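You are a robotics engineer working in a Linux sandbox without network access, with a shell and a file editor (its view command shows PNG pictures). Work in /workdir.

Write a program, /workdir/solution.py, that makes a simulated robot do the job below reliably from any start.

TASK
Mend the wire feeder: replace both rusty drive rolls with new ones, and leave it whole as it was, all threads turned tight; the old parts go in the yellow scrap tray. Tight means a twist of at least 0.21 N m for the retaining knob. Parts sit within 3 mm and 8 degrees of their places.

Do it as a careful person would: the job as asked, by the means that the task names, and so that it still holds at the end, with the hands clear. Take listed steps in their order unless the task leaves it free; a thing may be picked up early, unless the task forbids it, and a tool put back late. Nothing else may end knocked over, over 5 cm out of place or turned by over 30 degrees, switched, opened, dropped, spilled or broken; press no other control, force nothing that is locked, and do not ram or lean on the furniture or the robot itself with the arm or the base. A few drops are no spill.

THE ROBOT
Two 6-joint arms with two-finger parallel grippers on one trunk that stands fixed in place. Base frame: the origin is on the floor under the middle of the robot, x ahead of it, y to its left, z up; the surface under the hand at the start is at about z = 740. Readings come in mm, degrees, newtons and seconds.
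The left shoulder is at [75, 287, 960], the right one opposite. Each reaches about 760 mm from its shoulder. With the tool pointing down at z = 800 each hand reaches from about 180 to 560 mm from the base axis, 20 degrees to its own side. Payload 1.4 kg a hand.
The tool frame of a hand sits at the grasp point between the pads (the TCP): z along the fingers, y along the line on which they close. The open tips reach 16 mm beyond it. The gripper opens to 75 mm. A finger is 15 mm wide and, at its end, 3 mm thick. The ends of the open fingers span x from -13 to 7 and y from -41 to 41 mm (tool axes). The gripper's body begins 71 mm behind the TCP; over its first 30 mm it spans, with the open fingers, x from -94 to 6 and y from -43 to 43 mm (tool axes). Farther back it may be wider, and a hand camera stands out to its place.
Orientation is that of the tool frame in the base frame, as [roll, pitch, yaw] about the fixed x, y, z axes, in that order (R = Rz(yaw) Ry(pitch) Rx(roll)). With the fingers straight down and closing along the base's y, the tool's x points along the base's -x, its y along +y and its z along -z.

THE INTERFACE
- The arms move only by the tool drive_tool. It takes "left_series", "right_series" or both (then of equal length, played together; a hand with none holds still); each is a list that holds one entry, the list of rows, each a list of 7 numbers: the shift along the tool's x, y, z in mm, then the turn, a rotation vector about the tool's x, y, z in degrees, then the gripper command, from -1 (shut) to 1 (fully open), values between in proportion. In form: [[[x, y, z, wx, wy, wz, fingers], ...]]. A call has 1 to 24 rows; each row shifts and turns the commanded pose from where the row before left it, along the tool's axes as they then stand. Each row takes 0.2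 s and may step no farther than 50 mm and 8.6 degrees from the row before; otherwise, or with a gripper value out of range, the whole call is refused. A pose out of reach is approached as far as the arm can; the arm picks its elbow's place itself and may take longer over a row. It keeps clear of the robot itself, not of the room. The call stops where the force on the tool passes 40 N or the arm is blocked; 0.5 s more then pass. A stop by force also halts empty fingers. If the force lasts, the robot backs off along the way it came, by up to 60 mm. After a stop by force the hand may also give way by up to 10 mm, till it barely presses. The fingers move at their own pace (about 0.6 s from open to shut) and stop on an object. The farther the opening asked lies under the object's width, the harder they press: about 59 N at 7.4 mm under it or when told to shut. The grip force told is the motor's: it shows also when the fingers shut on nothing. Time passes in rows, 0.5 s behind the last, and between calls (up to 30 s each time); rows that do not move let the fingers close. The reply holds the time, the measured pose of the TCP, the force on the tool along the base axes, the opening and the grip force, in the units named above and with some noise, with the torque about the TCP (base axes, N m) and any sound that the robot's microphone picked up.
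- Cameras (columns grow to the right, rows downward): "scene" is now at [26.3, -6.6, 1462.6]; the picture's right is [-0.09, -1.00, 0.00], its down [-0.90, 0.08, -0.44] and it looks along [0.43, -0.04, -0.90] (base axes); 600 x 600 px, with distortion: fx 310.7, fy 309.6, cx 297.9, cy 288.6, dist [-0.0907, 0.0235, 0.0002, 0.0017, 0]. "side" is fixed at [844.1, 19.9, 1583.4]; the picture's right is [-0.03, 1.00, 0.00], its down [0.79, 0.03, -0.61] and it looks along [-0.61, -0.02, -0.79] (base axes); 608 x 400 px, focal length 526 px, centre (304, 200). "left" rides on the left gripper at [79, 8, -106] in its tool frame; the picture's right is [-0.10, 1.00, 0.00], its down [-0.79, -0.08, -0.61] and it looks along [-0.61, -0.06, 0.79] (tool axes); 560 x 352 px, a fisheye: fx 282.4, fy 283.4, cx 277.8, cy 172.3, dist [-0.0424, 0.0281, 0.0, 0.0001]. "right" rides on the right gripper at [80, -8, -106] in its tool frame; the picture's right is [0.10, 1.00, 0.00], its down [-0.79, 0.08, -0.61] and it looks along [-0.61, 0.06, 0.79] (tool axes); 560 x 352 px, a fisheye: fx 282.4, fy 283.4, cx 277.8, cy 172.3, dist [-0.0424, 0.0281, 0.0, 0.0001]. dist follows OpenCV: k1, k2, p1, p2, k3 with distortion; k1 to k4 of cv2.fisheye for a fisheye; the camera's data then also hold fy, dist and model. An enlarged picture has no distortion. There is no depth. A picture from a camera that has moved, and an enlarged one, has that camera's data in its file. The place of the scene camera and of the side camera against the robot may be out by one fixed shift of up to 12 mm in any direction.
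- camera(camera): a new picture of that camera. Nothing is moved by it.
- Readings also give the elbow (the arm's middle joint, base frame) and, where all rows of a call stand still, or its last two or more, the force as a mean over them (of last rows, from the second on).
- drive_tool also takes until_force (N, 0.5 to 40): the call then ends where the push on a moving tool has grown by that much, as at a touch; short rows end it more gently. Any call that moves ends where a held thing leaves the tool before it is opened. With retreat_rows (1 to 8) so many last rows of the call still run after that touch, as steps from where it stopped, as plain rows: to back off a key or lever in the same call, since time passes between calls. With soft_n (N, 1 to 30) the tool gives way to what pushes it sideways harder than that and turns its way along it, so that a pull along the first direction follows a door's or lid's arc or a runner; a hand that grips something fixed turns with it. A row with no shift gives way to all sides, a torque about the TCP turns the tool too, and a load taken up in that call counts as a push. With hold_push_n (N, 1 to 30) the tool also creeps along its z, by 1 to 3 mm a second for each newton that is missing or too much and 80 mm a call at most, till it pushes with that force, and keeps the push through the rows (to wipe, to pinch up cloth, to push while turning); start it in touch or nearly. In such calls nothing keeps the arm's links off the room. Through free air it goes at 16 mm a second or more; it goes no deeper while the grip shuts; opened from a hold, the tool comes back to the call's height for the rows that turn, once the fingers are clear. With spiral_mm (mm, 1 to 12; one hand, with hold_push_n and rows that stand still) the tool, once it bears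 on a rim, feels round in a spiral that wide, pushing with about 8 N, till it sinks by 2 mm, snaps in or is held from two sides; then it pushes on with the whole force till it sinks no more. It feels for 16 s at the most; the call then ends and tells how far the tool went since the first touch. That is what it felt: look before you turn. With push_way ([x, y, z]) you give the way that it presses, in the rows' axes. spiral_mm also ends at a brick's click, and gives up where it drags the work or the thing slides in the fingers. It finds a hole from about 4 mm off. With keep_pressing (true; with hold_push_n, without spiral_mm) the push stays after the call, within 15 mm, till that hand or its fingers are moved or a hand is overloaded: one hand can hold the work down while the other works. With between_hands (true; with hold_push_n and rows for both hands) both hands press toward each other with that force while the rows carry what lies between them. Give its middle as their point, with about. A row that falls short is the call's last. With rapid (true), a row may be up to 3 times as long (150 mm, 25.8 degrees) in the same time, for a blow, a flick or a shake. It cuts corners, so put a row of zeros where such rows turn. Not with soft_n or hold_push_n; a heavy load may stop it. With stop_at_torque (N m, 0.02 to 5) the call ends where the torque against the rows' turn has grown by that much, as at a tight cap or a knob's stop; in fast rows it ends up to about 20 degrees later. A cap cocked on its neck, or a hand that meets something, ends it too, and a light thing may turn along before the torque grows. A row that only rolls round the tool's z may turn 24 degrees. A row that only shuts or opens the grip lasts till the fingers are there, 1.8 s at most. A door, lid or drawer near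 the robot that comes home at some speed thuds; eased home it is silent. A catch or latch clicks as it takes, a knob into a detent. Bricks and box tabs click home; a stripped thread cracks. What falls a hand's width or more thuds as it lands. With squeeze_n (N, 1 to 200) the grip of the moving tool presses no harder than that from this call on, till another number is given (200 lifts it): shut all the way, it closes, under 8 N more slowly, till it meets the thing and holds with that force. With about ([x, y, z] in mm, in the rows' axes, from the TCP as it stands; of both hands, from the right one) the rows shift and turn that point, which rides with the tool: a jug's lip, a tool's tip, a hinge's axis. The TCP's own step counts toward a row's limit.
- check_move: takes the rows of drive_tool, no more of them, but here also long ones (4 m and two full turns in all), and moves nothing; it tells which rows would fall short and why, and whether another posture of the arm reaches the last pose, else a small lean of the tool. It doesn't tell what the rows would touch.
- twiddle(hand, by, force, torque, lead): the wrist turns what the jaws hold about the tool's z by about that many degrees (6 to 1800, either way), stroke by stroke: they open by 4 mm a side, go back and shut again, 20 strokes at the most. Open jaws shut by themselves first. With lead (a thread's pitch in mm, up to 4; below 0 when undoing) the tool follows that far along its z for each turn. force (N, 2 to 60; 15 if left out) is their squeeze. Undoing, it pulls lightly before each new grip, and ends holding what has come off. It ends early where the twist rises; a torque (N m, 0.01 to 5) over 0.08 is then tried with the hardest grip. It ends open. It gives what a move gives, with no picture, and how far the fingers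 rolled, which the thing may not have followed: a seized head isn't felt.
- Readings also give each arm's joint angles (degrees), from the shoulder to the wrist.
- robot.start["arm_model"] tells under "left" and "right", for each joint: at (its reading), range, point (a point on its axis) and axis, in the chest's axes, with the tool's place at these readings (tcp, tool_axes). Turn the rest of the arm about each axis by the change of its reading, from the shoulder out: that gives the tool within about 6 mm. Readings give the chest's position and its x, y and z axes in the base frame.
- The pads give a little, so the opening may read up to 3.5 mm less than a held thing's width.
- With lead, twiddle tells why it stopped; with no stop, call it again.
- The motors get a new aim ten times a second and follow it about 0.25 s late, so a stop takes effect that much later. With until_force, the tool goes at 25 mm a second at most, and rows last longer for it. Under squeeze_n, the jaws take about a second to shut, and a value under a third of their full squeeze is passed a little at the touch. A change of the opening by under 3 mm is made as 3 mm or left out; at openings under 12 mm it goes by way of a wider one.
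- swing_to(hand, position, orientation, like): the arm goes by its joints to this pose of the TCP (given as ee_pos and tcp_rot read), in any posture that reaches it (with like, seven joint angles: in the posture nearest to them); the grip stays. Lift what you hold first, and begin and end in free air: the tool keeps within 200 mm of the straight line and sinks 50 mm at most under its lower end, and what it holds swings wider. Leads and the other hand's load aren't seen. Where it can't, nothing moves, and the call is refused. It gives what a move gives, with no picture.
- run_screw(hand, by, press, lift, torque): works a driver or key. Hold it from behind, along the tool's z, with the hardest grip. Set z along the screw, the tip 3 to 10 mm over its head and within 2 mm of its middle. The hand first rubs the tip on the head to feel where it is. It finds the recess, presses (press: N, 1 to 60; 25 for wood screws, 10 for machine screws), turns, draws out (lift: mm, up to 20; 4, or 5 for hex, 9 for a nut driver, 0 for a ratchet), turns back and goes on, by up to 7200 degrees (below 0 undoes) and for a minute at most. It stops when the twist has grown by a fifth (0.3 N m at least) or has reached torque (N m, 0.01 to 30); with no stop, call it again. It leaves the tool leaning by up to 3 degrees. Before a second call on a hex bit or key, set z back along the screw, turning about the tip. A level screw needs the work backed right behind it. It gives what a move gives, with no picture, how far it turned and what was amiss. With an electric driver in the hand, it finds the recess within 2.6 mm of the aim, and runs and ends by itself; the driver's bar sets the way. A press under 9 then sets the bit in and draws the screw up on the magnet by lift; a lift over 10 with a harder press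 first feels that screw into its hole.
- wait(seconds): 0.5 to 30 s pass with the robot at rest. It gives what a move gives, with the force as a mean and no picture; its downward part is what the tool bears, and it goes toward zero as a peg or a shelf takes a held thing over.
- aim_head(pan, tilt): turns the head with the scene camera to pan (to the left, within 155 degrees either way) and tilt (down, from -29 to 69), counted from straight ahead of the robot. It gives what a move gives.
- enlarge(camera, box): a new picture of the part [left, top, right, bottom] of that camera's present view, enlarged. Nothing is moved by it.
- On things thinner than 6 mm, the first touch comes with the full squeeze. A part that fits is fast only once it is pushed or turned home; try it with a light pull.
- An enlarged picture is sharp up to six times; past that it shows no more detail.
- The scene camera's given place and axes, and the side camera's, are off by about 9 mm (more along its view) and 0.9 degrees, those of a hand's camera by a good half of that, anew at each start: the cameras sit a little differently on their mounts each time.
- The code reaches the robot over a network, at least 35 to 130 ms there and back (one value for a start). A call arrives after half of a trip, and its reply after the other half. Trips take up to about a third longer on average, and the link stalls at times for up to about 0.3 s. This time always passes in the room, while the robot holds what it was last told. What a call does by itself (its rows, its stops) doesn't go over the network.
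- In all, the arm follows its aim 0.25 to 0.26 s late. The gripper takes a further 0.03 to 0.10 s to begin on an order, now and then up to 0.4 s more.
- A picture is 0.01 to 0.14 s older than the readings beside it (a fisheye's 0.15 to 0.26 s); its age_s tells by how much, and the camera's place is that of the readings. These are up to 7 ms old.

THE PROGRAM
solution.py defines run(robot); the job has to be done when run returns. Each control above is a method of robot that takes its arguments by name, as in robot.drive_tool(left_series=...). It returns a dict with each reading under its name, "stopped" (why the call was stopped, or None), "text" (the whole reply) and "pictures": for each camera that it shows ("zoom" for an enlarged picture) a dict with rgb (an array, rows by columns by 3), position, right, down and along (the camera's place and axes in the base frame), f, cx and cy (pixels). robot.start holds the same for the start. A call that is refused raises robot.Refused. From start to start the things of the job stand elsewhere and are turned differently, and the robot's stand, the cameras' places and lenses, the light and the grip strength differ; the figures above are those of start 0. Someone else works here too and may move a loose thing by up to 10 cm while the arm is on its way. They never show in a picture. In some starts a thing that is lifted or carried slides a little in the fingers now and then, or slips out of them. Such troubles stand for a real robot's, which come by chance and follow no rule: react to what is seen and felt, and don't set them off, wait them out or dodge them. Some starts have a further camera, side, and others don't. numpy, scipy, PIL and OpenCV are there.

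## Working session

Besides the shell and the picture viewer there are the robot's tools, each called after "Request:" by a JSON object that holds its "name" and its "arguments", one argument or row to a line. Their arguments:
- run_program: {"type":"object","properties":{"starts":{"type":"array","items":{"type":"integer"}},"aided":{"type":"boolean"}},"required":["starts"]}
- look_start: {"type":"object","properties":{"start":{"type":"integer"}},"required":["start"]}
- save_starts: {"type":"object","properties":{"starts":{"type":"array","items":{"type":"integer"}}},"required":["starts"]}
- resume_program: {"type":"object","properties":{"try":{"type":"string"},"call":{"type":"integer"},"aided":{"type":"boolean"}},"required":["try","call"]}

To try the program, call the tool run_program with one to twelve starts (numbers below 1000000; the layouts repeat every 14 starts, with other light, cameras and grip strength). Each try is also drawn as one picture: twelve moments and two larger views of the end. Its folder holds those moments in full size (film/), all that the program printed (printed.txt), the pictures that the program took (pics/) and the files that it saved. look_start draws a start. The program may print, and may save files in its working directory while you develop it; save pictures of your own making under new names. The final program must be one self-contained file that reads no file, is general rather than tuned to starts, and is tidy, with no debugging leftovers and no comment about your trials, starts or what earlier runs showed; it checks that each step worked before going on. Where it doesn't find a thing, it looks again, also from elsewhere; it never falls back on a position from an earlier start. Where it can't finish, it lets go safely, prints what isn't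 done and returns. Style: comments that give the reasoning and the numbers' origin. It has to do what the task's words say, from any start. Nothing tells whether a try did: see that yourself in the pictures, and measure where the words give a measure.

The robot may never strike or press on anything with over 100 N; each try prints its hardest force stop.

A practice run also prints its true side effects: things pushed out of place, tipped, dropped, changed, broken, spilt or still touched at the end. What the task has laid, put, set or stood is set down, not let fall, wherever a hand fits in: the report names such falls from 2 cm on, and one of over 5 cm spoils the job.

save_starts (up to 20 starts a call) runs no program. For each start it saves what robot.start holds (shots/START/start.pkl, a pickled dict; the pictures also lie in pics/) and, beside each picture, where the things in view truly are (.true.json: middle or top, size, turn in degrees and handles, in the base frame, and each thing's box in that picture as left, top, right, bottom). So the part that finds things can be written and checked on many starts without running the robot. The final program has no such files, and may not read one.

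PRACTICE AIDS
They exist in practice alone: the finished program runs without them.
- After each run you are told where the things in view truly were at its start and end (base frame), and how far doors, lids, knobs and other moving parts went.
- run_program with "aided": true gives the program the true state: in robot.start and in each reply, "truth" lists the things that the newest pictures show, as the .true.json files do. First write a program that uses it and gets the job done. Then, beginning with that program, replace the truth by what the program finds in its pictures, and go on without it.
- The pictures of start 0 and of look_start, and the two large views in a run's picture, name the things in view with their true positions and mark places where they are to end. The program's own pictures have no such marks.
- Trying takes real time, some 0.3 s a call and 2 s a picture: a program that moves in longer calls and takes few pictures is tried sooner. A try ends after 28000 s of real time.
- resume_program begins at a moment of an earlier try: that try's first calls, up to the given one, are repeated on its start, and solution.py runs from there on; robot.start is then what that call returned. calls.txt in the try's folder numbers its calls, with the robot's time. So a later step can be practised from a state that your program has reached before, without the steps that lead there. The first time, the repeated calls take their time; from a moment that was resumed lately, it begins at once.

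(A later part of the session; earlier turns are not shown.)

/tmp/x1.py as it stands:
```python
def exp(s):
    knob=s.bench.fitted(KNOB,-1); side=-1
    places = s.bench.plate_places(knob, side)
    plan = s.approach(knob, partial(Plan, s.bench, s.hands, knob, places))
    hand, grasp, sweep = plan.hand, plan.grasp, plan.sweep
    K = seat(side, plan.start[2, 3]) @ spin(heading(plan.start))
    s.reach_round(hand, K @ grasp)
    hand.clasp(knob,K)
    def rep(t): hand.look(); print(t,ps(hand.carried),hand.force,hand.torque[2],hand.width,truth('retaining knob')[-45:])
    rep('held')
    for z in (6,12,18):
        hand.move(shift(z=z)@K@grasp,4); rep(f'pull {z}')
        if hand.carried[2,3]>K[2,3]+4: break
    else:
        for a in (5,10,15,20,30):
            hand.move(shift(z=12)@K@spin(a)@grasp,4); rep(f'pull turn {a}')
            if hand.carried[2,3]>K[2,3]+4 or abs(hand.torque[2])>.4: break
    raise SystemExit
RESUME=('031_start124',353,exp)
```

```bash
cd /workdir && cat src/45_hand.py src/30_vision.py; grep -n "=====\|Setback\|find \|DROP" runs/043_start140/log.txt | head -120
```

```text
# ---------------------------------------------------------------- the hands

OPEN = 12.0         # how much wider than a part the fingers go round it
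HOVER = 35.0        # how far above its place a hand stops to look at a part


class FingerOutline:
    """The fingers' outlines in pictures at several openings, in the hand camera's given axes."""

    def __init__(self, views, to_camera):
        self.views, self.to_camera = views, to_camera

    def match(self, _, T, reach):
        counts = (16, 10, 6, 2, 16, 16)
        k = np.repeat(np.arange(len(counts)), counts)
        shares = np.concatenate([(np.arange(n) + 0.5) / n * 0.8 + 0.1 for n in counts])
        sides = np.diff(FINGER_EDGE, axis=0)[k]
        columns = []
        for view, opening in self.views:
            for sign in (1, -1):
                points = (FINGER_EDGE[k] + shares[:, None] * sides + [0, opening / 2, 0]) * [1, sign, 1]
                points = apply(self.to_camera, points)
                along = -sign * sides * [1, sign, 1] @ self.to_camera[:3, :3].T / 30
                points, pixels, normals = view.in_sight((points, *view.across(T, points, along)))
                offset, found = peaks(slopes(view.smooth, pixels, normals, reach)[..., 1], 2.5)
                columns.append((points, pixels + offset[:, None] * normals, normals, found))
        return [np.concatenate(column) for column in zip(*columns)]


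def finger_blocks(opening):
    """The corners of convex blocks, in tool axes, that hold the fingers with a little to spare."""
    sections = FINGER + (2, -3, 3, 2.5)
    return [np.array([(x, sign * (opening / 2 + y), z) for z, *xs, thick in pair for x in xs for y in (-1.5, thick)])
            for sign in (1, -1) for pair in zip(sections, sections[1:])]


class Hand(Arm, Eye):
    """An arm with its camera, and the thing that it holds."""

    def __init__(self, robot, side):
        Arm.__init__(self, robot, side)
        Eye.__init__(self, robot, side)
        self.mount = inv(self.reading) @ camera_pose(self.lens)
        self.held = None
        self.grasp = aim(0, 0)  # the tool's pose in the held thing's axes, as planned
        self.load = None        # the held thing's pose in tool axes, as seen

    @property
    def place(self):
        return self.now @ self.mount

    def blockers(self):
        blocks = finger_blocks(self.width) + [lattice((-94, 6), (-55, 55), (-57, -100))]    # and the gripper's body
        if self.held:
            blocks.append(apply(self.load, self.held.part.hull * 1.15))
        return [apply(inv(self.mount), block) for block in blocks]

    def calibrate(self):
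        """Finds how the camera sits on its mount, from the fingers at two openings."""
        views = []
        for opening in (68, 36):
            self.play([None] * 3, opening)
            views.append((View(self.enlarge((0, 0.14, 1), 200), None), self.width))
        # The task gives about 5 mm and 0.5 degrees, more along the view.
        T, share = fit(views[0][0], FingerOutline(views, inv(self.mount)), np.eye(4),
                       (45, 40, 30, 20, 15, 10, 8, 6, 4, 3, 2, 2), (4, 4, 7, .35, .35, .35))
        if share > 0.75:
            self.mount = self.mount @ inv(T)
        return share > 0.75

    def fix(self, feeder, span=0):
        """Finds the hand's true pose from a look at the feeder; it may be span mm out."""
        view = self.look((0, np.clip(self.now[1, 3], -SHAFT_Y, SHAFT_Y), 65), 130)
        T, share = fit(view, feeder, inv(view.place), (8, 6, 4, 3, 2, 2), (20, 20, 20, 5, 5, 5))
        seen = view.place @ T
        if share < 0.7 or span:
            span = max(span, 12)
            guesses = [spin(yaw) for yaw in steps(span / 5, 2)]
            shifts = lattice(steps(span, 3), steps(span, 3), steps(span / 2, 6))
            seen, share = search(view, feeder, guesses, shifts, 4, (20, 20, 20, 5, 5, 5))
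        if share > 0.6:
            self.learn(inv(seen) @ self.now)
            self.cast = view.warmth(apply(seen, PLATE_POINTS))
        return share > 0.6

    def measure(self):
        """Finds how the held thing sits. Between the pads it can slide, and turn about
        the closing axis and about its own."""
        part = self.held.part
        view = View(self.look(apply(self.now, self.load[:3, 3]), part.radius + 14).lens, self.mount)
        for span, pitch, step in ((4, 5, 0.7), (14, 45, 1.2)):
            turns = steps(part.period / 2 if part.flats is None else 0, 7.5)
            guesses = [nudged(self.load @ spin(turn), np.array([0, 0, 0, 0, angle, 0]))
                       for angle in steps(pitch, 5) for turn in turns]
            T, share = search(view, part, guesses, lattice(x=steps(span, step), z=steps(span, step)),
                              step, (3, 3, 3, 3, 3, 10))
            if share > SURE:
                self.load = T
                return True
        return False

    @property
    def carried(self):
        """The held thing's pose."""
        return self.now @ self.load

    def tool_for(self, T):
        """The tool's pose that puts the held thing at T."""
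        return T @ inv(self.load)

    def clasp(self, thing, T):
        """Shuts on a thing that stands at T, with the full squeeze."""
        self.held, self.load = thing, inv(self.now) @ T
        self.grip(thing.part.width - 8)
        self.check()

    def swivel(self, K, grasp, start, end, heights=(0, 0), opening=None, turn=25):
        """Sets the fingers, and takes a grasp round the axis of K from one angle and height to another."""
        shares = np.linspace(0, 1, int(np.ceil(abs(end - start) / (0.91 * turn))) + 1)[1:]
        way = self.through([K @ shift(z=np.interp(share, (0, 1), heights)) @ spin(start + (end - start) * share) @ grasp
                            for share in shares])
        first = [] if opening in (None, self.opening) else [None]
        self.play(first + self.rows(way, 100, turn), opening, rapid=True)

    def lifts(self):
        """Whether the held thing follows a light pull: aiming 14 mm up pulls with about 6 N."""
        before = self.carried[2, 3]
        self.move(shift(z=14) @ self.now, 5)
        self.check()
        return self.carried[2, 3] > before + 6

    def holds(self):
        """Fingers that have closed further than the thing is wide have lost it."""
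        return abs(self.width - self.held.part.width) < 3.5

    def check(self):
        if not self.holds():
            raise Setback(f'the {self.held.name} is not in the {self.side} hand')

    def release(self):
        """Takes the push off, opens and rises clear."""
        thing, T = self.held, self.now
        with suppress(Setback):
            self.relax()
        self.grip(thing.part.width + OPEN)
        self.held, thing.carried = None, False
        self.move(shift(z=HOVER) @ T, 15)
# ---------------------------------------------------------------- pictures

SURE = 0.46     # a part that is there has 0.5 to 0.9 of its edges matched, anything else under 0.45
LEVEL = 10.0    # a part that seems to lean by less stands upright


def camera_pose(picture):
    return squared([picture['right'], picture['down'], picture['along']], picture['position'])


def project(lens, Q):
    """The pixels of points given in a camera's axes, through that camera's lens."""
    xy = Q[..., :2] / np.maximum(Q[..., 2:], 1e-3)
    if 'dist' in lens:
        k, r2 = lens['dist'], np.minimum((xy ** 2).sum(-1, keepdims=True), 1e4) + 1e-12
        if lens.get('model') == 'fisheye':
            a = np.arctan(np.sqrt(r2))
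            xy = xy * a * (1 + a ** 2 * (k[0] + a ** 2 * (k[1] + a ** 2 * (k[2] + a ** 2 * k[3])))) / np.sqrt(r2)
        else:
            xy = (xy * (1 + r2 * (k[0] + r2 * (k[1] + r2 * k[4])) + 2 * (xy @ [k[3], k[2]])[..., None])
                  + r2 * [k[3], k[2]])
    # Pixel centres lie at whole numbers in OpenCV, at halves in the camera's data.
    return xy * [lens['f'], lens.get('fy', lens['f'])] + [lens['cx'] - 0.5, lens['cy'] - 0.5]


def sample(image, pixels, how=cv2.INTER_LINEAR):
    if not pixels.size:
        return np.zeros(pixels.shape[:2] + image.shape[2:], image.dtype)
    pixels = np.clip(pixels, -1e4, 1e4).astype(np.float32)
    return cv2.remap(image, pixels[..., 0], pixels[..., 1], how, borderMode=cv2.BORDER_REPLICATE)


def tints(rgb):
    """Red less green and green less blue, as shares of the light; shadows hardly change them."""
    return -np.diff(rgb, axis=-1) / (rgb.sum(-1, keepdims=True) + 30)


class View:
    """A picture, with the place of its camera and of whatever blocks its sight."""

    def __init__(self, picture, place, blockers=()):
        self.lens, self.place = picture, place
        self.rgb = np.ascontiguousarray(picture['rgb'])
        self.smooth = cv2.GaussianBlur(self.rgb.astype(np.float32), (0, 0), 0.8)
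        self.even = 60 * np.log(self.smooth + 25)       # edges on black count as much as those on grey
        self.size = np.array(self.rgb.shape[1::-1])
        self.blocked = np.zeros(self.rgb.shape[:2], np.uint8)
        for corners in blockers:
            cv2.fillConvexPoly(self.blocked, cv2.convexHull(self.fixed(corners)), 1, shift=3)

    def pixels(self, Q):
        return project(self.lens, Q)

    def fixed(self, Q):
        """Pixels in eighths, as OpenCV's drawing takes them."""
        return np.clip(self.pixels(Q) * 8, -1e6, 1e6).round().astype(np.int32)

    def clear(self, pixels):
        """Which of these pixels are in the picture and not blocked."""
        column, row = np.moveaxis(np.clip(pixels.round(), 0, self.size - 1).astype(int), -1, 0)
        return (self.blocked[row, column] == 0) & (pixels > 4).all(-1) & (pixels < self.size - 5).all(-1)

    def in_sight(self, edges):
        use = self.clear(edges[1])
        return [column[use] for column in edges]

    def warmth(self, points):
        """How much redder than blue the picture mostly is at these points."""
        pixels = self.pixels(apply(inv(self.place), points))
        return np.median(tints(sample(self.smooth, pixels[None])).sum(-1))

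    def edge_maps(self, slack):
        """For each of eight directions: how surely an edge across it lies within slack pixels."""
        dx, dy = (cv2.Sobel(self.even, -1, *order, scale=1 / 8) for order in ((1, 0), (0, 1)))
        angle = 0.5 * np.arctan2(2 * (dx * dy).sum(2), (dx * dx - dy * dy).sum(2))
        strength = np.clip(np.sqrt((dx * dx + dy * dy).sum(2)) / 2.5 - 0.4, 0, 1)
        disc = cv2.getStructuringElement(cv2.MORPH_ELLIPSE, (2 * slack + 1,) * 2)
        maps = np.array([cv2.blur(cv2.dilate(strength * np.clip(
            1.8 - abs(wrap(angle * 8 / np.pi - way, 8)) * 1.5, 0, 1), disc), (slack | 1,) * 2) for way in range(8)])
        # What can't be seen speaks neither for a pose nor against it.
        maps[:, self.blocked > 0] = maps[:, [0, -1]] = maps[:, :, [0, -1]] = 0.3
        return maps

    def across(self, T, points, along):
        """The pixels of edge points at pose T (in the camera's axes), and the unit normals there."""
        pixels = self.pixels(apply(T, points))
        d = self.pixels(apply(T, points + 0.1 * along)) - pixels
        return pixels, d[:, ::-1] * [-1, 1] / np.maximum(norm(d, axis=1), 1e-9)[:, None]

    def paint(self, T, prisms):
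        """The skin that each pixel should show; low and far prisms are painted first."""
        skins, eye = np.zeros_like(self.blocked), inv(T)[:3, 3]
        for outline, bottom, top, skin in sorted(prisms, key=lambda p: (p[2], -norm(p[0].mean(0) - eye[:2]))):
            low, high = (self.fixed(apply(T, raised(outline, z))) for z in (bottom, top))
            for wall in np.stack([low, np.roll(low, -1, 0), np.roll(high, -1, 0), high], 1):
                cv2.fillConvexPoly(skins, wall, skin, shift=3)
            cv2.fillPoly(skins, [high], skin, shift=3)
        return skins


def slopes(image, pixels, normals, reach):
    """The image's slope along each normal, every half pixel out to reach either way."""
    s = np.arange(-reach - 1.5, reach + 1.6, 0.5)
    lines = pixels[:, None] + s[:, None] * normals[:, None]
    aside = normals[:, None, ::-1] * [1.5, -1.5]
    values = sum(sample(image, lines + k * aside) for k in (-1, 0, 1)) / 3
    return (values[:, 4:] - values[:, :-4]) / 2


def peaks(strength, least):
    """Where each row of slopes peaks, in pixels from its middle, and whether it is a real edge."""
    s = (np.arange(strength.shape[1]) - strength.shape[1] // 2) / 2
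    i, j = 1 + (strength * (1 - 0.3 * (s / s[-1]) ** 2))[:, 1:-1].argmax(1), np.arange(len(strength))
    a, b, c = strength[j, i - 1], strength[j, i], strength[j, i + 1]
    found = (b > least) & (b > np.maximum(a, c) - 0.12 * least)
    return s[i] + 0.25 * np.clip((c - a) / np.maximum(2 * b - a - c, 1e-9), -2, 2), found


def fit(view, shape, T, reaches, doubt):
    """Moves a shape's pose T, in the camera's axes, till its edges lie on the picture's.

    Edges are sought ever nearer by reaches (pixels). The pose is taken to be out by about
    doubt, along and about its own axes. Returns it with the share of the edge points
    that are within a pixel.
    """
    prior, stiffness = T, 1 / np.square(doubt)
    for reach in reaches:
        points, targets, normals, found = shape.match(view, T, reach)
        if found.sum() < 20:
            return T, 0.0
        scale = max(reach / 2.5, 0.7)
        for _ in range(3):
            Q = apply(T, points)
            miss = ((targets - view.pixels(Q)) * normals).sum(1)
            G = view.lens['f'] / Q[:, 2:] * np.c_[normals, -(normals * Q[:, :2]).sum(1) / Q[:, 2]] @ T[:3, :3]
            J = np.c_[G, np.radians(np.cross(points, G))]
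            weight = found / (1 + (miss / scale) ** 2) ** 2 / scale ** 2      # strays count for little
            step = np.linalg.solve(J.T @ (weight[:, None] * J) + np.diag(stiffness),
                                   J.T @ (weight * miss) + stiffness * gap(np.eye(4), inv(T) @ prior))
            T = T @ pose(rot(step[3:]), step[:3])
    return T, float(np.mean(found & (abs(miss) < 1)))


def search(view, shape, guesses, shifts, step, doubt, tries=5):
    """The best pose of a shape among all guesses, each moved by all shifts (step mm apart).

    A quick score, how much edge of the right direction lies near the shape's edge points,
    picks a few unlike poses; the one that then fits best is returned, with its share.
    Poses are in the frame that the view's place is in.
    """
    to_camera = inv(view.place)
    shifts = shifts @ to_camera[:3, :3].T
    guesses = [to_camera @ T for T in guesses]
    slack = int(np.ceil(0.6 * step * view.lens['f'] / norm(apply(guesses[0], shape.points.mean(0)))))
    maps = view.edge_maps(slack)
    scores = np.zeros((len(guesses), len(shifts)))
    for i, T in enumerate(guesses):
        points, _, normals = shape.edges(view, T)[:3]
        if len(points):
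            k = np.linspace(0, len(points) - 1, 120).astype(int)
            way = np.round(np.arctan2(normals[k, 1], normals[k, 0]) * 8 / np.pi).astype(int) % 8
            pixels = view.pixels(apply(T, points[k]) + shifts[:, None])
            column, row = np.clip(pixels.round(), 0, view.size - 1).astype(int).transpose(2, 0, 1)
            scores[i] = maps[way, row, column].mean(1)
    results = []
    for _ in range(tries):
        i, j = np.unravel_index(scores.argmax(), scores.shape)
        reaches = np.geomspace(max(1.5 * slack, 3), 2, 5).round()
        results.append(fit(view, shape, shift(*shifts[j]) @ guesses[i], reaches, doubt))
        alike = np.array([norm(gap(guesses[i], T)) < 8 for T in guesses])
        scores[np.ix_(alike, norm(shifts - shifts[j], axis=1) < 2.2 * step)] = -1
    T, share = max(results, key=lambda result: result[1])
    # Like edges side by side, as on a roll's grooves, can hold a fit one groove off.
    for hop in np.vstack([np.eye(3), -np.eye(3)]) * 2 * step if 0.25 < share < 0.8 else ():
        results.append(fit(view, shape, shift(*hop) @ T, reaches, doubt))
    T, share = max(results, key=lambda result: result[1])
    return view.place @ T, share


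def locate(view, part, point, span, orientations, doubt):
    """The search for a part within span mm of a point."""
    step = max(0.8, span / 14)
    shifts = lattice(steps(span, step), steps(span, step), steps(min(span, 8), 3 * step))
    return search(view, part, [shift(*point) @ R for R in orientations], shifts, step, doubt)


class Eye:
    """A camera. Its place, like all that it finds, is in the feeder's frame."""

    def __init__(self, robot, name):
        self.robot, self.name, self.lens = robot, name, robot.start['pictures'][name]
        self.cast = 0.0     # the warmth of grey things in its pictures

    def blockers(self):
        """Convex blocks, in the camera's axes, that are in its way."""
        return []

    def enlarge(self, point, size):
        """An enlarged picture, size raw pixels wide, around a point in the camera's axes."""
        # The enlargement is square, as wide as its box; a flat box lets it come nearer the edge.
        half = np.array([size / 2, size / 8])
        middle = np.clip(project(self.lens, np.array(point, float)), half, self.lens['rgb'].shape[1::-1] - half)
        box = [int(round(v)) for v in (*(middle - half), *(middle + half))]
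        return self.robot.enlarge(camera=self.name, box=box)['pictures']['zoom']

    def look(self, point=None, radius=None, blockers=()):
        """The whole picture, or an enlargement that holds a ball around a point."""
        if point is None:
            picture = self.robot.camera(camera=self.name)['pictures'][self.name]
        else:
            point = apply(inv(self.place), point)
            picture = self.enlarge(point, np.clip(2 * radius / norm(point) * self.lens['f'], 95, 280))
        return View(picture, self.place, [*self.blockers(), *blockers])

    def screens(self, point):
        """The feeder's body as a blocker, if the camera looks from over it at a point beside it."""
        low, high = BODY_OUTLINE.min(0), BODY_OUTLINE.max(0)
        beside, eye = (np.r_[low - p[:2], p[:2] - high] for p in (point, self.place[:3, 3]))
        block = apply(inv(self.place), lattice(*np.linspace(low, high, 12).T, (0, 56)))
        block = block[block[:, 2] > 30]
        return [block] if beside.max() > 0 > eye[beside.argmax()] and len(block) else []

    def close_up(self, point, radius):
        return self.look(point, radius + 10, self.screens(point))

    def find(self, part, near, span):
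        """The pose of a part that lies about as near has it, to within span mm; or None."""
        tilt = 1 if lean(near) < LEVEL else 8
        turns = [pose(near[:3, :3]) @ spin(turn) for turn in steps(part.period / 2, 7.5)]
        view = self.close_up(near[:3, 3], part.radius + span)
        T, share = locate(view, part, near[:3, 3], span, turns, (5, 5, 5, tilt, tilt, 10))
        return T if share > SURE else None
1:===== [0] finding the feeder
24:===== [28] taking the left knob off
28:[31 52s] l find knob near [ 0. 34. 95.] -> [-0.2 34.  95.2] h-44.8 l0.6 s86
60:DROP knob row 7 of 19
61:!!!!! SETBACK Setback('dropped') ['take_off', 'set_down', 'bring', 'go', 'travel', 'travel', 'send']
63:===== [61] taking stock
96:===== [93] picking up a fallen knob
100:[96 192s] l find knob near [-33.  61.  72.] -> [-32.9  61.1  71.7] h-136.9 l91.3 s86
120:===== [116] taking the right knob off
124:[119 232s] r find knob near [  0. -34.  95.] -> [ -0.2 -34.1  95.3] h-0.1 l0.5 s88
165:===== [157] scrapping the left rusty roll
170:[160 316s] r find roll near [ 0. 34. 77.] -> [-0.2 33.8 77.3] h0.1 l0.1 s79
176:DROP rusty roll row 5 of 8
177:!!!!! SETBACK Setback('dropped') ['scrap', 'pick', 'lift', 'move', 'send']
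179:===== [168] taking stock
248:===== [231] picking up a fallen rusty roll
252:[234 502s] l find roll near [-2. 31. 85.] -> [-1.7 31.3 84.8] h-120.8 l28.1 s75
259:!!!!! SETBACK Setback('the left hand did not get through (stopped in row 9 (left hand): the held thing left the tool; the commanded pose is now the measured one)') ['rescue', 'rescue', 'put_aside', 'go', 'travel', 'travel', 'send', 'send', 'give_up']
261:===== [241] taking stock
419:===== [405] scrapping the right rusty roll
424:[408 1045s] r find roll near [  0. -34.  77.] -> [  0.1 -33.9  76.9] h0.2 l0.0 s79
439:===== [436] fitting the left new roll
445:[439 1087s] l find roll near [-79. 221.   6.] -> [-81.5 220.4   3.9] h-26.2 l0.5 s86
455:DROP new roll row 2 of 4
456:!!!!! SETBACK Setback('dropped') ['fit_roll', 'line_up', 'line_up', 'move', 'send']
458:===== [450] taking stock
593:===== [579] picking up a fallen new roll
598:[584 1453s] l find roll near [-0. 34. 83.] -> None s31
599:!!!!! SETBACK Setback('the new roll is not where it was') ['rescue', 'rescue', 'approach']
601:===== [584] taking stock
732:===== [708] picking up a fallen new roll
737:[713 1787s] l find roll near [-0. 34. 83.] -> None s28
738:!!!!! SETBACK Setback('the new roll is not where it was') ['rescue', 'rescue', 'approach']
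740:===== [713] taking stock
872:===== [838] picking up a fallen new roll
877:[843 2122s] l find roll near [-0. 34. 83.] -> None s26
878:!!!!! SETBACK Setback('the new roll is not where it was') ['rescue', 'rescue', 'approach']
880:===== [843] taking stock
1011:===== [967] picking up a fallen new roll
1016:[972 2448s] l find roll near [ 0. 34. 82.] -> None s29
1017:!!!!! SETBACK Setback('the new roll is not where it was') ['rescue', 'rescue', 'approach']
1019:===== [972] taking stock
1150:===== [1096] picking up a fallen new roll
1155:[1101 2772s] l find roll near [-0. 34. 83.] -> None s30
1156:!!!!! SETBACK Setback('the new roll is not where it was') ['rescue', 'rescue', 'approach']
1158:===== [1101] taking stock
1289:===== [1225] picking up a fallen new roll
1294:[1230 3096s] l find roll near [-0. 34. 83.] -> None s29
1295:!!!!! SETBACK Setback('the new roll is not where it was') ['rescue', 'rescue', 'approach']
1297:===== [1230] taking stock
1428:===== [1354] fitting the right new roll
1433:[1356 3410s] r find roll near [-109.   -4.    6.] -> [-108.5   -0.1    6.8] h78.1 l0.3 s86
1452:[1396 3448s] r find roll near [  0. -34.  77.] -> [ -0.5 -34.3  77.5] h-0.1 l0.2 s80
1454:===== [1396] fitting the right knob
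1459:[1399 3451s] r find knob near [-33. -71.  70.] -> [-37.  -72.4  69.8] h-0.5 l0.2 s81
1537:[1499 3582s] r find knob near [  0. -34.  95.] -> [  0.3 -34.1  95.3] h68.2 l0.6 s77
1539:===== [1499] emptying the hands
1541:===== [1499] checking the work
1586:===== [1533] emptying the hands
1588:===== [1533] checking the work
```

```bash
cd /workdir && cat dev/main.py dev/x1.py; ls runs/043_start140/ runs/043_start149; grep -n "=====\|SETBACK\|find \|DROP\|TRUTH" runs/043_start149/log.txt | cut -c1-330 | head -70
```

```text
# ---- checkpoints and truth
import copy
def _save(job,tag):
    class P(pickle.Pickler):
        def persistent_id(s,o):
            return 'robot' if o is job.robot else 'KNOB' if o is KNOB else 'ROLL' if o is ROLL else None
        def reducer_override(s,o):
            if isinstance(o,type) and o.__name__ in ('Job','Hand','Bench','Eye','Thing','Chain'): return (str,(o.__name__,))
            return NotImplemented
    def flat(o):
        if o is job.robot: return ('@robot',)
        if o is KNOB or o is ROLL: return ('@part',o.name.upper())
        if isinstance(o,(Job,Hand,Bench,Eye,Thing,Chain,View)): return ('@obj',type(o).__name__,id(o),{k:flat(v) for k,v in o.__dict__.items()})
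        if isinstance(o,list): return [flat(v) for v in o]
        return o
    pickle.dump(flat(job),open(f'state_{TAP.n}.pkl','wb'))
def _load(path,robot):
    seen={}
    def un(o):
        if isinstance(o,tuple) and o and isinstance(o[0],str):
            if o[0]=='@robot': return robot
            if o[0]=='@part': return globals()[o[1]]
            if o[0]=='@obj':
                if o[2] not in seen:
                    x=seen[o[2]]=object.__new__(globals()[o[1]]); x.__dict__.update({k:un(v) for k,v in o[3].items()})
                return seen[o[2]]
        if isinstance(o,list): return [un(v) for v in o]
        return o
    return un(pickle.load(open(path,'rb')))
_attempt=Job.attempt
def attempt(s,words,step):
    say(f'===== [{TAP.n}] {words}'); _save(s,words); t0=time.time()
    def st():
        try: step()
        except Exception as e:
            import traceback; say('!!!!! SETBACK',repr(e),[f.name for f in traceback.extract_tb(e.__traceback__) if f.name not in('g','st','play')]); raise
    r=_attempt(s,words,st)
    if 'truth' in TAP.__dict__: say('TRUTH',truth())
    return r
Job.attempt=attempt
_line=Job.line_up
def line_up(s,hand,T):
    _line(s,hand,T)
    if 'truth' in TAP.__dict__: say('LINED',truth('retaining knob' if hand.held.part is KNOB else 'drive roll'))
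Job.line_up=line_up
_run=run
RESUME=None
def run(robot):
    global TAP
    TAP=Tap(robot)
    if not RESUME: return _run(TAP)
    job=_load(f'/workdir/runs/{RESUME[0]}/state_{RESUME[1]}.pkl',TAP); TAP.n=RESUME[1]
    _J=Job.__new__
    Job.__init__=lambda s,r:s.__dict__.update(job.__dict__); Job.prepare=RESUME[2] if RESUME[2:] else (lambda s:None)
    _run(TAP)
_s2=search
SF=None if globals().get('OFFLINE') else open('searches.pkl','wb')
def search(view,shape,*a,**k):
    r=_s2(view,shape,*a,**k)
    if SF and isinstance(shape,Part):
        lens=dict(view.lens,rgb=cv2.imencode('.png',view.rgb)[1].tobytes())
        pickle.dump((TAP.n,lens,view.place,np.packbits(view.blocked),shape.name,a,r),SF); SF.flush()
    return r

def awkward(job):
    for side,T in ((1,shift(-3,78,70)@spin(1)),(-1,shift(40,-12,70))):
        k=job.spare(DARK,side); KNOB.period=45
        plan=job.pick(k,[T]); job.set_down(plan.hand,plan.goal)
    job.take_stock()
RESUME=('041_start208',217,awkward)
runs/043_start140/:
calls.pkl
calls.txt
film
film.png
log.txt
pics
printed.txt
searches.pkl
solution.py
state_0.pkl
state_1096.pkl
state_1101.pkl
state_116.pkl
state_1225.pkl
state_1230.pkl
state_1354.pkl
state_1396.pkl
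state_1499.pkl
state_1533.pkl
state_157.pkl
state_168.pkl
state_231.pkl
state_241.pkl
state_28.pkl
state_405.pkl
state_436.pkl
state_450.pkl
state_579.pkl
state_584.pkl
state_61.pkl
state_708.pkl
state_713.pkl
state_838.pkl
state_843.pkl
state_93.pkl
state_967.pkl
state_972.pkl

runs/043_start149:
calls.pkl
calls.txt
film
film.png
log.txt
pics
printed.txt
searches.pkl
solution.py
state_0.pkl
state_105.pkl
state_230.pkl
state_245.pkl
state_29.pkl
state_372.pkl
state_390.pkl
state_419.pkl
state_450.pkl
state_540.pkl
state_637.pkl
state_72.pkl
1:===== [0] finding the feeder
23:TRUTH drive roll [387.0, 270.0, 746.0] y171.0 t0; drive roll [251.0, 384.0, 746.0] y38.0 t0; retaining knob [345.0, 134.0, 835.0] y-90.0 t0; retaining knob [345.0, 66.0, 835.0] y-90.0 t0; rusty drive roll [345.0, 134.0, 817.0] y-90.0 t0; rusty drive roll [345.0, 66.0, 817.0] y-90.0 t0; wire feeder leaflet [582.0, 7.0, 873.0] 
24:===== [29] taking the left knob off
28:[32 50s] l find knob near [ 0. 34. 95.] -> [-0.3 34.  95.3] h-44.8 l0.5 s88
67:TRUTH drive roll [387.0, 270.0, 746.0] y171.0 t0; drive roll [251.0, 384.0, 746.0] y38.0 t0; retaining knob [311.0, 173.0, 810.0] y180.0 t0; retaining knob [345.0, 66.0, 835.0] y-90.0 t0; rusty drive roll [345.0, 134.0, 817.0] y-90.0 t0; rusty drive roll [345.0, 66.0, 817.0] y-90.0 t0; wire feeder leaflet [582.0, 7.0, 873.0] 
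68:===== [72] taking the right knob off
72:[75 134s] l find knob near [  0. -34.  95.] -> [ -0.1 -34.   95.2] h-45.0 l0.5 s92
104:DROP knob row 4 of 29
105:!!!!! SETBACK Setback('dropped') ['take_off', 'set_down', 'bring', 'go', 'travel', 'travel', 'send']
106:TRUTH drive roll [387.0, 270.0, 746.0] y171.0 t0; drive roll [251.0, 384.0, 746.0] y38.0 t0; retaining knob [311.0, 173.0, 810.0] y180.0 t0; retaining knob [255.0, 65.0, 754.0] y-141.0 t90; rusty drive roll [345.0, 134.0, 817.0] y-90.0 t0; rusty drive roll [345.0, 66.0, 817.0] y-90.0 t0; wire feeder leaflet [582.0, 7.0, 873.
107:===== [105] taking stock
217:TRUTH drive roll [387.0, 270.0, 746.0] y171.0 t0; drive roll [251.0, 384.0, 746.0] y38.0 t0; retaining knob [311.0, 173.0, 810.0] y180.0 t0; retaining knob [255.0, 65.0, 754.0] y-141.0 t90; rusty drive roll [345.0, 134.0, 817.0] y-90.0 t0; rusty drive roll [345.0, 66.0, 817.0] y-90.0 t0; wire feeder leaflet [582.0, 7.0, 873.
218:===== [230] scrapping the left rusty roll
224:[235 729s] l find roll near [ 0. 34. 77.] -> [-0.1 34.  77.1] h-60.7 l0.1 s80
231:DROP rusty roll row 19 of 33
232:!!!!! SETBACK Setback('dropped') ['scrap', 'bring', 'go', 'travel', 'travel', 'send']
233:TRUTH drive roll [387.0, 270.0, 746.0] y171.0 t0; drive roll [251.0, 384.0, 746.0] y38.0 t0; retaining knob [311.0, 173.0, 810.0] y180.0 t0; retaining knob [255.0, 65.0, 754.0] y-141.0 t90; rusty drive roll [265.0, -134.0, 750.0] y109.0 t180; rusty drive roll [345.0, 66.0, 817.0] y-90.0 t0; yellow scrap tray [246.0, -158.0, 
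234:===== [245] taking stock
347:TRUTH drive roll [387.0, 270.0, 746.0] y171.0 t0; drive roll [251.0, 384.0, 746.0] y38.0 t0; retaining knob [311.0, 173.0, 810.0] y180.0 t0; retaining knob [255.0, 65.0, 754.0] y-141.0 t90; rusty drive roll [265.0, -134.0, 750.0] y109.0 t180; rusty drive roll [345.0, 66.0, 817.0] y-90.0 t0; wire feeder leaflet [582.0, 7.0, 8
348:===== [372] scrapping the right rusty roll
354:[377 1280s] r find roll near [  0. -34.  77.] -> [ -0.1 -34.   77.2] h0.3 l0.2 s75
368:TRUTH drive roll [387.0, 270.0, 746.0] y171.0 t0; drive roll [251.0, 384.0, 746.0] y38.0 t0; retaining knob [311.0, 173.0, 810.0] y180.0 t0; retaining knob [255.0, 65.0, 754.0] y-141.0 t90; rusty drive roll [265.0, -134.0, 750.0] y109.0 t180; rusty drive roll [253.0, -190.0, 750.0] y-54.0 t0; yellow scrap tray [246.0, -158.0
369:===== [390] fitting the left new roll
375:[394 1313s] l find roll near [-95. 283.   6.] -> [-97.1 285.3   5.1] h68.4 l0.8 s90
395:[419 1343s] l find roll near [ 0. 34. 77.] -> [-0.5 34.1 77.3] h-60.0 l0.2 s81
396:TRUTH drive roll [387.0, 270.0, 746.0] y171.0 t0; drive roll [345.0, 134.0, 817.0] y-90.0 t0; retaining knob [311.0, 173.0, 810.0] y180.0 t0; retaining knob [255.0, 65.0, 754.0] y-141.0 t90; rusty drive roll [265.0, -134.0, 750.0] y109.0 t180; rusty drive roll [253.0, -190.0, 750.0] y-54.0 t0; wire feeder leaflet [582.0, 7.0
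397:===== [419] fitting the right new roll
402:[422 1350s] l find roll near [ 39. 169.   6.] -> [ 40.7 172.9   4.9] h21.0 l0.7 s89
421:[450 1380s] l find roll near [  0. -34.  77.] -> [ -0.3 -33.8  77.4] h-120.0 l0.3 s83
422:TRUTH drive roll [345.0, 66.0, 817.0] y30.0 t0; drive roll [345.0, 134.0, 817.0] y-90.0 t0; retaining knob [311.0, 173.0, 810.0] y180.0 t0; retaining knob [255.0, 65.0, 754.0] y-141.0 t90; rusty drive roll [265.0, -134.0, 750.0] y109.0 t180; rusty drive roll [253.0, -190.0, 750.0] y-54.0 t0; wire feeder leaflet [582.0, 7.0, 
423:===== [450] fitting the left knob
428:[453 1385s] l find knob near [-34.  73.  70.] -> [-33.9  72.2  69.7] h-45.3 l0.2 s86
511:[540 1502s] l find knob near [ 0. 34. 95.] -> [-0.5 34.1 95.3] h-0.9 l0.4 s88
512:TRUTH drive roll [345.0, 66.0, 817.0] y30.0 t0; drive roll [345.0, 134.0, 817.0] y-90.0 t0; retaining knob [345.0, 134.0, 835.0] y-136.0 t0; retaining knob [255.0, 65.0, 754.0] y-141.0 t90; rusty drive roll [265.0, -134.0, 750.0] y109.0 t180; rusty drive roll [253.0, -190.0, 750.0] y-54.0 t0; wire feeder leaflet [582.0, 7.0,
513:===== [540] emptying the hands
514:TRUTH drive roll [345.0, 66.0, 817.0] y30.0 t0; drive roll [345.0, 134.0, 817.0] y-90.0 t0; retaining knob [345.0, 134.0, 835.0] y-136.0 t0; retaining knob [255.0, 65.0, 754.0] y-141.0 t90; rusty drive roll [265.0, -134.0, 750.0] y109.0 t180; rusty drive roll [253.0, -190.0, 750.0] y-54.0 t0; wire feeder leaflet [582.0, 7.0,
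515:===== [540] checking the work
599:TRUTH drive roll [345.0, 66.0, 817.0] y30.0 t0; drive roll [345.0, 134.0, 817.0] y-90.0 t0; retaining knob [345.0, 134.0, 835.0] y-136.0 t0; retaining knob [255.0, 65.0, 754.0] y-141.0 t90; rusty drive roll [265.0, -134.0, 750.0] y109.0 t180; rusty drive roll [253.0, -190.0, 750.0] y-54.0 t0; wire feeder leaflet [582.0, 7.0,
600:===== [637] emptying the hands
601:TRUTH drive roll [345.0, 66.0, 817.0] y30.0 t0; drive roll [345.0, 134.0, 817.0] y-90.0 t0; retaining knob [345.0, 134.0, 835.0] y-136.0 t0; retaining knob [255.0, 65.0, 754.0] y-141.0 t90; rusty drive roll [265.0, -134.0, 750.0] y109.0 t180; rusty drive roll [253.0, -190.0, 750.0] y-54.0 t0; wire feeder leaflet [582.0, 7.0,
602:===== [637] checking the work
622:TRUTH drive roll [345.0, 66.0, 817.0] y30.0 t0; drive roll [345.0, 134.0, 817.0] y-90.0 t0; retaining knob [345.0, 134.0, 835.0] y-136.0 t0; retaining knob [255.0, 65.0, 754.0] y-141.0 t90; rusty drive roll [265.0, -134.0, 750.0] y109.0 t180; rusty drive roll [253.0, -190.0, 750.0] y-54.0 t0; yellow scrap tray [246.0, -158.0
```

```bash
cd /workdir && sed -n 107,217p runs/043_start149/log.txt | cut -c1-170
```

```text
===== [105] taking stock
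[107 206s] l grip [ -9.5 -42.4 134. ] yaw26 t5 lag[-0.2 -0.3 -0.1 -0.1  0.  -0.2] F[-0.9 -0.5  0.6] Tz0.0 w38.3 held [ -7.1 -40.3 121.8] h3.9 l7.3
[108 208s] l move miss[ 0.5 -1.   1.4] [-10.2 -41.7 167.5] yaw26 t6 lag[ 1.3 -2.   6.8 -0.8 -0.8 -0.2] F[0.5 0.4 0.6] Tz0.0 w38.3
[109 213s] l travel [-144.9  438.7  220.4] yaw50 t0 miss[ 1. -1. -0. -0. -0. -0.] w38.3
[110 213s]  find_tray [ -96. -260.    0.] h-84.0 l0.0 against [ -96. -260.    0.] h-84.0 l0.0
[111 213s]  identify scene spot [-98. 282.  10.] True new roll [-93.7 285.4   6. ] h8.1 l0.0 s63 s34 s25
[112 213s]  identify scene spot [ 38. 170.  10.] True new roll [ 39.8 169.3   6. ] h21.4 l0.0 s62 s36 s33
[113 213s]  identify scene spot [-86. -36.  10.] False  s48 s48
[114 213s]  identify scene spot [ -28. -322.   10.] False  s34 s37
[116 213s]  identify scene spot [-94. 285.   6.] False new roll [-93.7 285.4   6. ] h8.1 l0.0 s40 s32
[117 213s]  identify scene spot [ 40. 169.   6.] False new roll [ 39.8 169.3   6. ] h21.4 l0.0 s45 s33
[117 213s]  identify scene spot [-42.  64.  70.] True knob [-33.9  73.   69.7] h-44.9 l0.0
[117 213s]  identify scene spot [-30.  78.  70.] True knob [-33.9  73.   69.7] h-44.9 l0.0
[118 213s]  identify scene spot [  2. -34.  70.] False rusty roll [  0. -34.  77.] h0.0 l0.0 s34 s32
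[119 213s]  identify scene spot [ 2. 40. 70.] False rusty roll [ 0. 34. 77.] h0.0 l0.0 s40 s36
[120 213s]  identify scene spot [ 20. -30.  70.] False rusty roll [  0. -34.  77.] h0.0 l0.0 s33 s32
[121 213s]  identify scene spot [20. 42. 70.] False rusty roll [ 0. 34. 77.] h0.0 l0.0 s32 s29
[121 213s]  identify scene spot [-24.  60.  70.] True knob [-33.9  73.   69.7] h-44.9 l0.0
[122 213s]  identify scene spot [12. 24. 70.] False rusty roll [ 0. 34. 77.] h0.0 l0.0 s31 s33
[123 213s]  identify scene spot [  8. -16.  70.] False rusty roll [  0. -34.  77.] h0.0 l0.0 s32 s35
[123 213s]  identify scene spot [-48.  82.  70.] True knob [-33.9  73.   69.7] h-44.9 l0.0
[124 213s]  identify scene spot [ 14. -48.  70.] False rusty roll [  0. -34.  77.] h0.0 l0.0 s28 s31
[125 213s]  identify scene spot [-38.  46.  70.] False knob [-33.9  73.   69.7] h-44.9 l0.0 s32 s32
[125 213s]  survey tray [ -96. -260.    0.] h-84.0 l0.0 rusty roll [ 0. 34. 77.] h0.0 l0.0; knob [-33.9  73.   69.7] h-44.9 l0.0; new roll [-93.7 285.4   6. ] h8.1 l0.0; 
[127 232s] r travel [-88.  -36.2  83.5] yaw62 t10 miss[ 2.  0.  2.  0. -0.  0.] w75.1 (2 calls)
[128 232s]  identify right spot [-86. -36.  10.] False  s36 s39 s39 s40 s48 s59 s46 s42 s35
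[129 247s] r travel [ -29.6 -324.3   83.2] yaw18 t10 miss[ 2.  2.  2.  0. -0.  0.] w75.1
[130 247s]  identify right spot [ -28. -322.   10.] False  s34 s35 s41 s35 s51 s34 s41 s45 s42
[131 261s] r travel [-142.6 -645.2  219.7] yaw-50 t0 miss[ 2.  3.  0.  0. -0.  0.] w75.1
[132 266s] l travel [-38.4  45.1 142.2] yaw-32 t10 miss[ 0.  1.  3. -0. -1.  0.] w75.1
[133 266s] l fix True [-0.3 -0.2  0.9 -0.1 -0.2 -0. ] f98
[134 266s]  identify left spot [-38.  46.  70.] False knob [-33.9  73.   69.7] h-44.9 l0.0 s27 s24 s26 s28 s67 s30 s72 s39 s31
[135 279s] l travel [ 37.8 172.4  79.7] yaw-5 t10 miss[ 2. -3.  1. -0. -0. -0.] w75.1
[136 279s]  identify left spot [ 40. 169.   6.] False new roll [ 39.8 169.3   6. ] h21.4 l0.0 s23 s23 s34 s23 s35 s29 s33 s25 s26
[137 293s] l travel [-145.   438.8  219.4] yaw50 t0 miss[ 1. -1.  1.  0. -0. -0.] w75.1
[139 300s] r travel [  0.7 -33.5 144.9] yaw52 t10 miss[ 1. -1.  0. -0. -0.  0.] w75.1 (2 calls)
[140 300s] r fix True [ 1.8 -0.8  1.8  0.3  0.4 -0. ] f97
[141 300s]  identify right spot [  2. -34.  70.] False rusty roll [  0. -34.  77.] h0.0 l0.0 s32 s38 s37 s32 s40 s38 s48 s36 s33
[143 317s] r travel [-143.1 -642.2  217.6] yaw-50 t1 miss[ 3. -0.  2.  0. -0.  0.] w75.1 (2 calls)
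[144 322s] l travel [ -0.4  39.6 142.2] yaw-29 t10 miss[ 2.  0.  3.  0. -0. -0.] w75.1
[145 322s] l fix True [ 0.3  0.  -0.1 -0.   0.1 -0. ] f91
[146 322s]  identify left spot [ 2. 40. 70.] False rusty roll [ 0. 34. 77.] h0.0 l0.0 s27 s23 s30 s24 s28 s39 s37 s28 s21
[147 334s] l travel [ 20.5 -29.2 143.2] yaw-37 t10 miss[-0. -1.  2.  0. -0.  0.] w75.1
[148 334s] l fix True [-0.3  0.3 -0.9  0.1  0.2  0. ] f92
[149 334s]  identify left spot [ 20. -30.  70.] False rusty roll [  0. -34.  77.] h0.0 l0.0 s26 s23 s26 s26 s29 s34 s34 s23 s22
[150 347s] l travel [ 18.6  42.  144.8] yaw-27 t10 miss[ 1. -0.  0. -0. -0. -0.] w75.1
[151 347s] l fix True [-1.  -1.9  0.7 -0.1 -0.3 -0.3] f99
[152 347s]  identify left spot [20. 42. 70.] False rusty roll [ 0. 34. 77.] h0.0 l0.0 s23 s24 s22 s22 s36 s31 s29 s25 s20
[153 358s] l travel [ 12.   24.  143.8] yaw-31 t10 miss[ 0. -0.  1. -0. -0.  0.] w75.1
[154 358s] l fix True [ 1.   1.7  0.1  0.1 -0.1  0.4] f97
[155 358s]  identify left spot [12. 24. 70.] False rusty roll [ 0. 34. 77.] h0.0 l0.0 s24 s20 s27 s22 s27 s30 s30 s28 s20
[156 371s] l travel [  8.2 -16.1 144.3] yaw-36 t10 miss[-0.  0.  1. -0. -0.  0.] w75.1
[157 371s] l fix True [-0.1  0.6 -0.6  0.1  0.1 -0.1] f94
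[158 371s]  identify left spot [  8. -16.  70.] False rusty roll [  0. -34.  77.] h0.0 l0.0 s22 s26 s29 s29 s35 s40 s38 s29 s24
[159 386s] l travel [-144.9  439.   218.5] yaw50 t1 miss[ 1. -1.  2.  0. -1.  0.] w75.1
[161 393s] r travel [ 13.3 -47.5 144.7] yaw50 t10 miss[ 1. -0.  0. -0. -0.  0.] w75.1 (2 calls)
[162 393s] r fix True [ 0.1 -0.2  0.4 -0.  -0.  -0. ] f87
[163 393s]  identify right spot [ 14. -48.  70.] False rusty roll [  0. -34.  77.] h0.0 l0.0 s33 s36 s38 s39 s41 s44 s56 s35 s36
[165 410s] r travel [-141.7 -641.3  218. ] yaw-50 t0 miss[ 1. -1.  2. -0. -0.  0.] w75.1 (2 calls)
[166 414s] l travel [-44.1 227.6 218.2] yaw-60 t1 miss[ 1.  0.  2.  0. -0.  0.] w75.1
[168 414s]  identify left spot [ 34. 172.  10.] False new roll [ 39.8 169.3   6. ] h21.4 l0.0 s25 s25 s36 s23 s35 s33 s37 s27 s27
[169 428s] l travel [-42.6 158.7 220.9] yaw20 t0 miss[-0. -1. -1.  0. -0. -0.] w75.1
[171 428s]  identify left spot [-100.  284.   10.] False new roll [-93.7 285.4   6. ] h8.1 l0.0 s31 s28 s32 s19 s44 s41 s39 s28 s29
[172 428s]  identify left spot [ 32. 174.  10.] False new roll [ 39.8 169.3   6. ] h21.4 l0.0 s29 s23 s28 s29 s42 s31 s41 s27 s29
[173 452s] l travel [ -1.   -0.5 198.5] yaw-35 t10 miss[ 1.  0.  1. -0. -0. -0.] w75.1
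[174 452s] l fix True [-0.1 -0.8  0.5 -0.1  0.2  0. ] f96
[176 457s] l travel [-143.4  437.7  218.5] yaw50 t1 miss[-0.  0.  2.  0. -1.  0.] w75.1
[177 462s] r travel [ -41.7 -432.5  218. ] yaw60 t0 miss[ 1.  1.  2. -0. -0.  0.] w75.1
[179 462s]  identify right spot [  70. -146.   10.] False  s44 s40 s50 s62 s61 s73 s51 s72 s46
[180 475s] r travel [ -41.1 -363.2  219.5] yaw-20 t0 miss[-0.  1.  1.  0. -0. -0.] w75.1
[182 479s] r travel [-141.4 -643.   220. ] yaw-50 t0 miss[ 1.  1. -0. -0. -0.  0.] w75.1
[184 487s] l travel [-86.6 -37.   84.5] yaw-110 t10 miss[ 1.  1.  1. -0. -0.  0.] w75.1 (2 calls)
[185 487s]  identify left spot [-86. -36.  10.] False  s41 s33 s37 s38 s44 s40 s39 s44 s32
[187 505s] l travel [-146.   438.5  220.4] yaw50 t0 miss[ 2. -1. -0.  0. -0.  0.] w75.1 (2 calls)
[189 512s] r travel [ -30.  -322.3   86.3] yaw78 t10 miss[ 2.  0. -1.  0. -0.  0.] w75.1 (2 calls)
[190 512s]  identify right spot [ -28. -322.   10.] False  s36 s31 s34 s33 s37 s40 s36 s38 s32
[192 530s] r travel [-140.5 -641.1  218.7] yaw-50 t0 miss[ 0. -1.  1.  0. -0. -0.] w75.1 (2 calls)
[193 534s] l travel [-40.4  47.5 143.5] yaw28 t10 miss[ 2. -1.  2.  0. -1. -0.] w75.1
[194 534s] l fix True [ 0.3 -0.1  0.5 -0.2 -0.2 -0. ] f98
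[195 534s]  identify left spot [-38.  46.  70.] False knob [-33.9  73.   69.7] h-44.9 l0.0 s19 s27 s24 s31 s65 s38 s70 s33 s25
[196 549s] l travel [-96.9 285.8  78.2] yaw85 t10 miss[ 3. -0.  3. -0. -0. -0.] w75.1
[197 549s]  identify left spot [-94. 285.   6.] False new roll [-93.7 285.4   6. ] h8.1 l0.0 s28 s21 s29 s19 s28 s31 s33 s23 s24
[198 563s] l travel [ 37.9 169.8  80.7] yaw55 t10 miss[ 2. -0.  0.  0. -0.  0.] w75.1
[199 563s]  identify left spot [ 40. 169.   6.] False new roll [ 39.8 169.3   6. ] h21.4 l0.0 s25 s20 s33 s23 s36 s28 s34 s25 s24
[200 577s] l travel [-144.4  438.4  218.6] yaw50 t0 miss[ 1. -1.  1.  0. -0. -0.] w75.1
[202 586s] r travel [  2.6 -35.  145.7] yaw112 t10 miss[-1.  1. -1. -0.  0.  0.] w75.1 (2 calls)
[203 586s] r fix True [ 0.8 -0.4 -0.8 -0.2  0.3 -0.2] f97
[204 586s]  identify right spot [  2. -34.  70.] False rusty roll [  0. -34.  77.] h0.0 l0.0 s37 s34 s37 s36 s51 s48 s50 s38 s38
[206 605s] r travel [-139.6 -643.2  219.8] yaw-50 t0 miss[-1.  1.  0. -0. -0. -0.] w75.1 (2 calls)
[207 610s] l travel [  1.5  39.1 143.9] yaw31 t10 miss[ 0.  1.  1.  0. -0.  0.] w75.1
[208 610s] l fix True [ 0.6 -0.4 -0.1  0.1  0.1 -0. ] f85
[209 610s]  identify left spot [ 2. 40. 70.] False rusty roll [ 0. 34. 77.] h0.0 l0.0 s22 s20 s30 s31 s32 s34 s35 s20 s24
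[210 625s] l travel [-145.7  436.8  218.3] yaw50 t0 miss[ 2.  1.  2. -0. -0. -0.] w75.1
[212 633s] r travel [ 22.7 -30.2 145.6] yaw111 t10 miss[-3.  0. -1.  0. -0.  0.] w75.1 (2 calls)
[213 633s] r fix True [ 0.1  0.  -0.5  0.   0.1 -0. ] f97
[214 633s]  identify right spot [ 20. -30.  70.] False rusty roll [  0. -34.  77.] h0.0 l0.0 s38 s37 s45 s39 s49 s49 s45 s40 s41
[216 652s] r travel [-142.  -641.2  218. ] yaw-50 t0 miss[ 2. -1.  2. -0.  0. -0.] w75.1 (2 calls)
[217 657s] l travel [ 19.   43.  143.8] yaw33 t10 miss[ 1. -1.  1. -0. -0.  0.] w75.1
[218 657s] l fix True [-0.4 -0.1  0.  -0.   0.   0.1] f86
[219 657s]  identify left spot [20. 42. 70.] False rusty roll [ 0. 34. 77.] h0.0 l0.0 s21 s23 s26 s21 s18 s29 s36 s21 s25
[220 669s] l travel [ 10.5  24.6 145. ] yaw29 t10 miss[ 2. -1. -0.  0. -0.  0.] w75.1
[221 669s] l fix True [ 0.2  0.2 -0.7  0.1  0.  -0. ] f88
[222 669s]  identify left spot [12. 24. 70.] False rusty roll [ 0. 34. 77.] h0.0 l0.0 s24 s20 s29 s26 s32 s32 s32 s23 s24
[223 682s] l travel [  5.3 -15.1 144.1] yaw24 t10 miss[ 3. -1.  1. -0. -0.  0.] w75.1
[224 682s] l fix True [-0.2  0.4  0.1 -0.1  0.2 -0.1] f87
[225 682s]  identify left spot [  8. -16.  70.] False rusty roll [  0. -34.  77.] h0.0 l0.0 s24 s20 s29 s22 s36 s34 s28 s26 s22
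[226 698s] l travel [-144.7  438.7  218.8] yaw50 t0 miss[ 1. -1.  1.  0. -0. -0.] w75.1
[228 706s] r travel [ 13.8 -48.4 144.2] yaw110 t10 miss[0. 0. 1. 0. 0. 0.] w75.1 (2 calls)
[229 706s] r fix True [ 0.3  0.3  0.7  0.   0.  -0. ] f94
[230 706s]  identify right spot [ 14. -48.  70.] False rusty roll [  0. -34.  77.] h0.0 l0.0 s39 s40 s44 s41 s42 s44 s39 s39 s39
TRUTH drive roll [387.0, 270.0, 746.0] y171.0 t0; drive roll [251.0, 384.0, 746.0] y38.0 t0; retaining knob [311.0, 173.0, 810.0] y180.0 t0; retaining knob [255.0, 65.0, 
```

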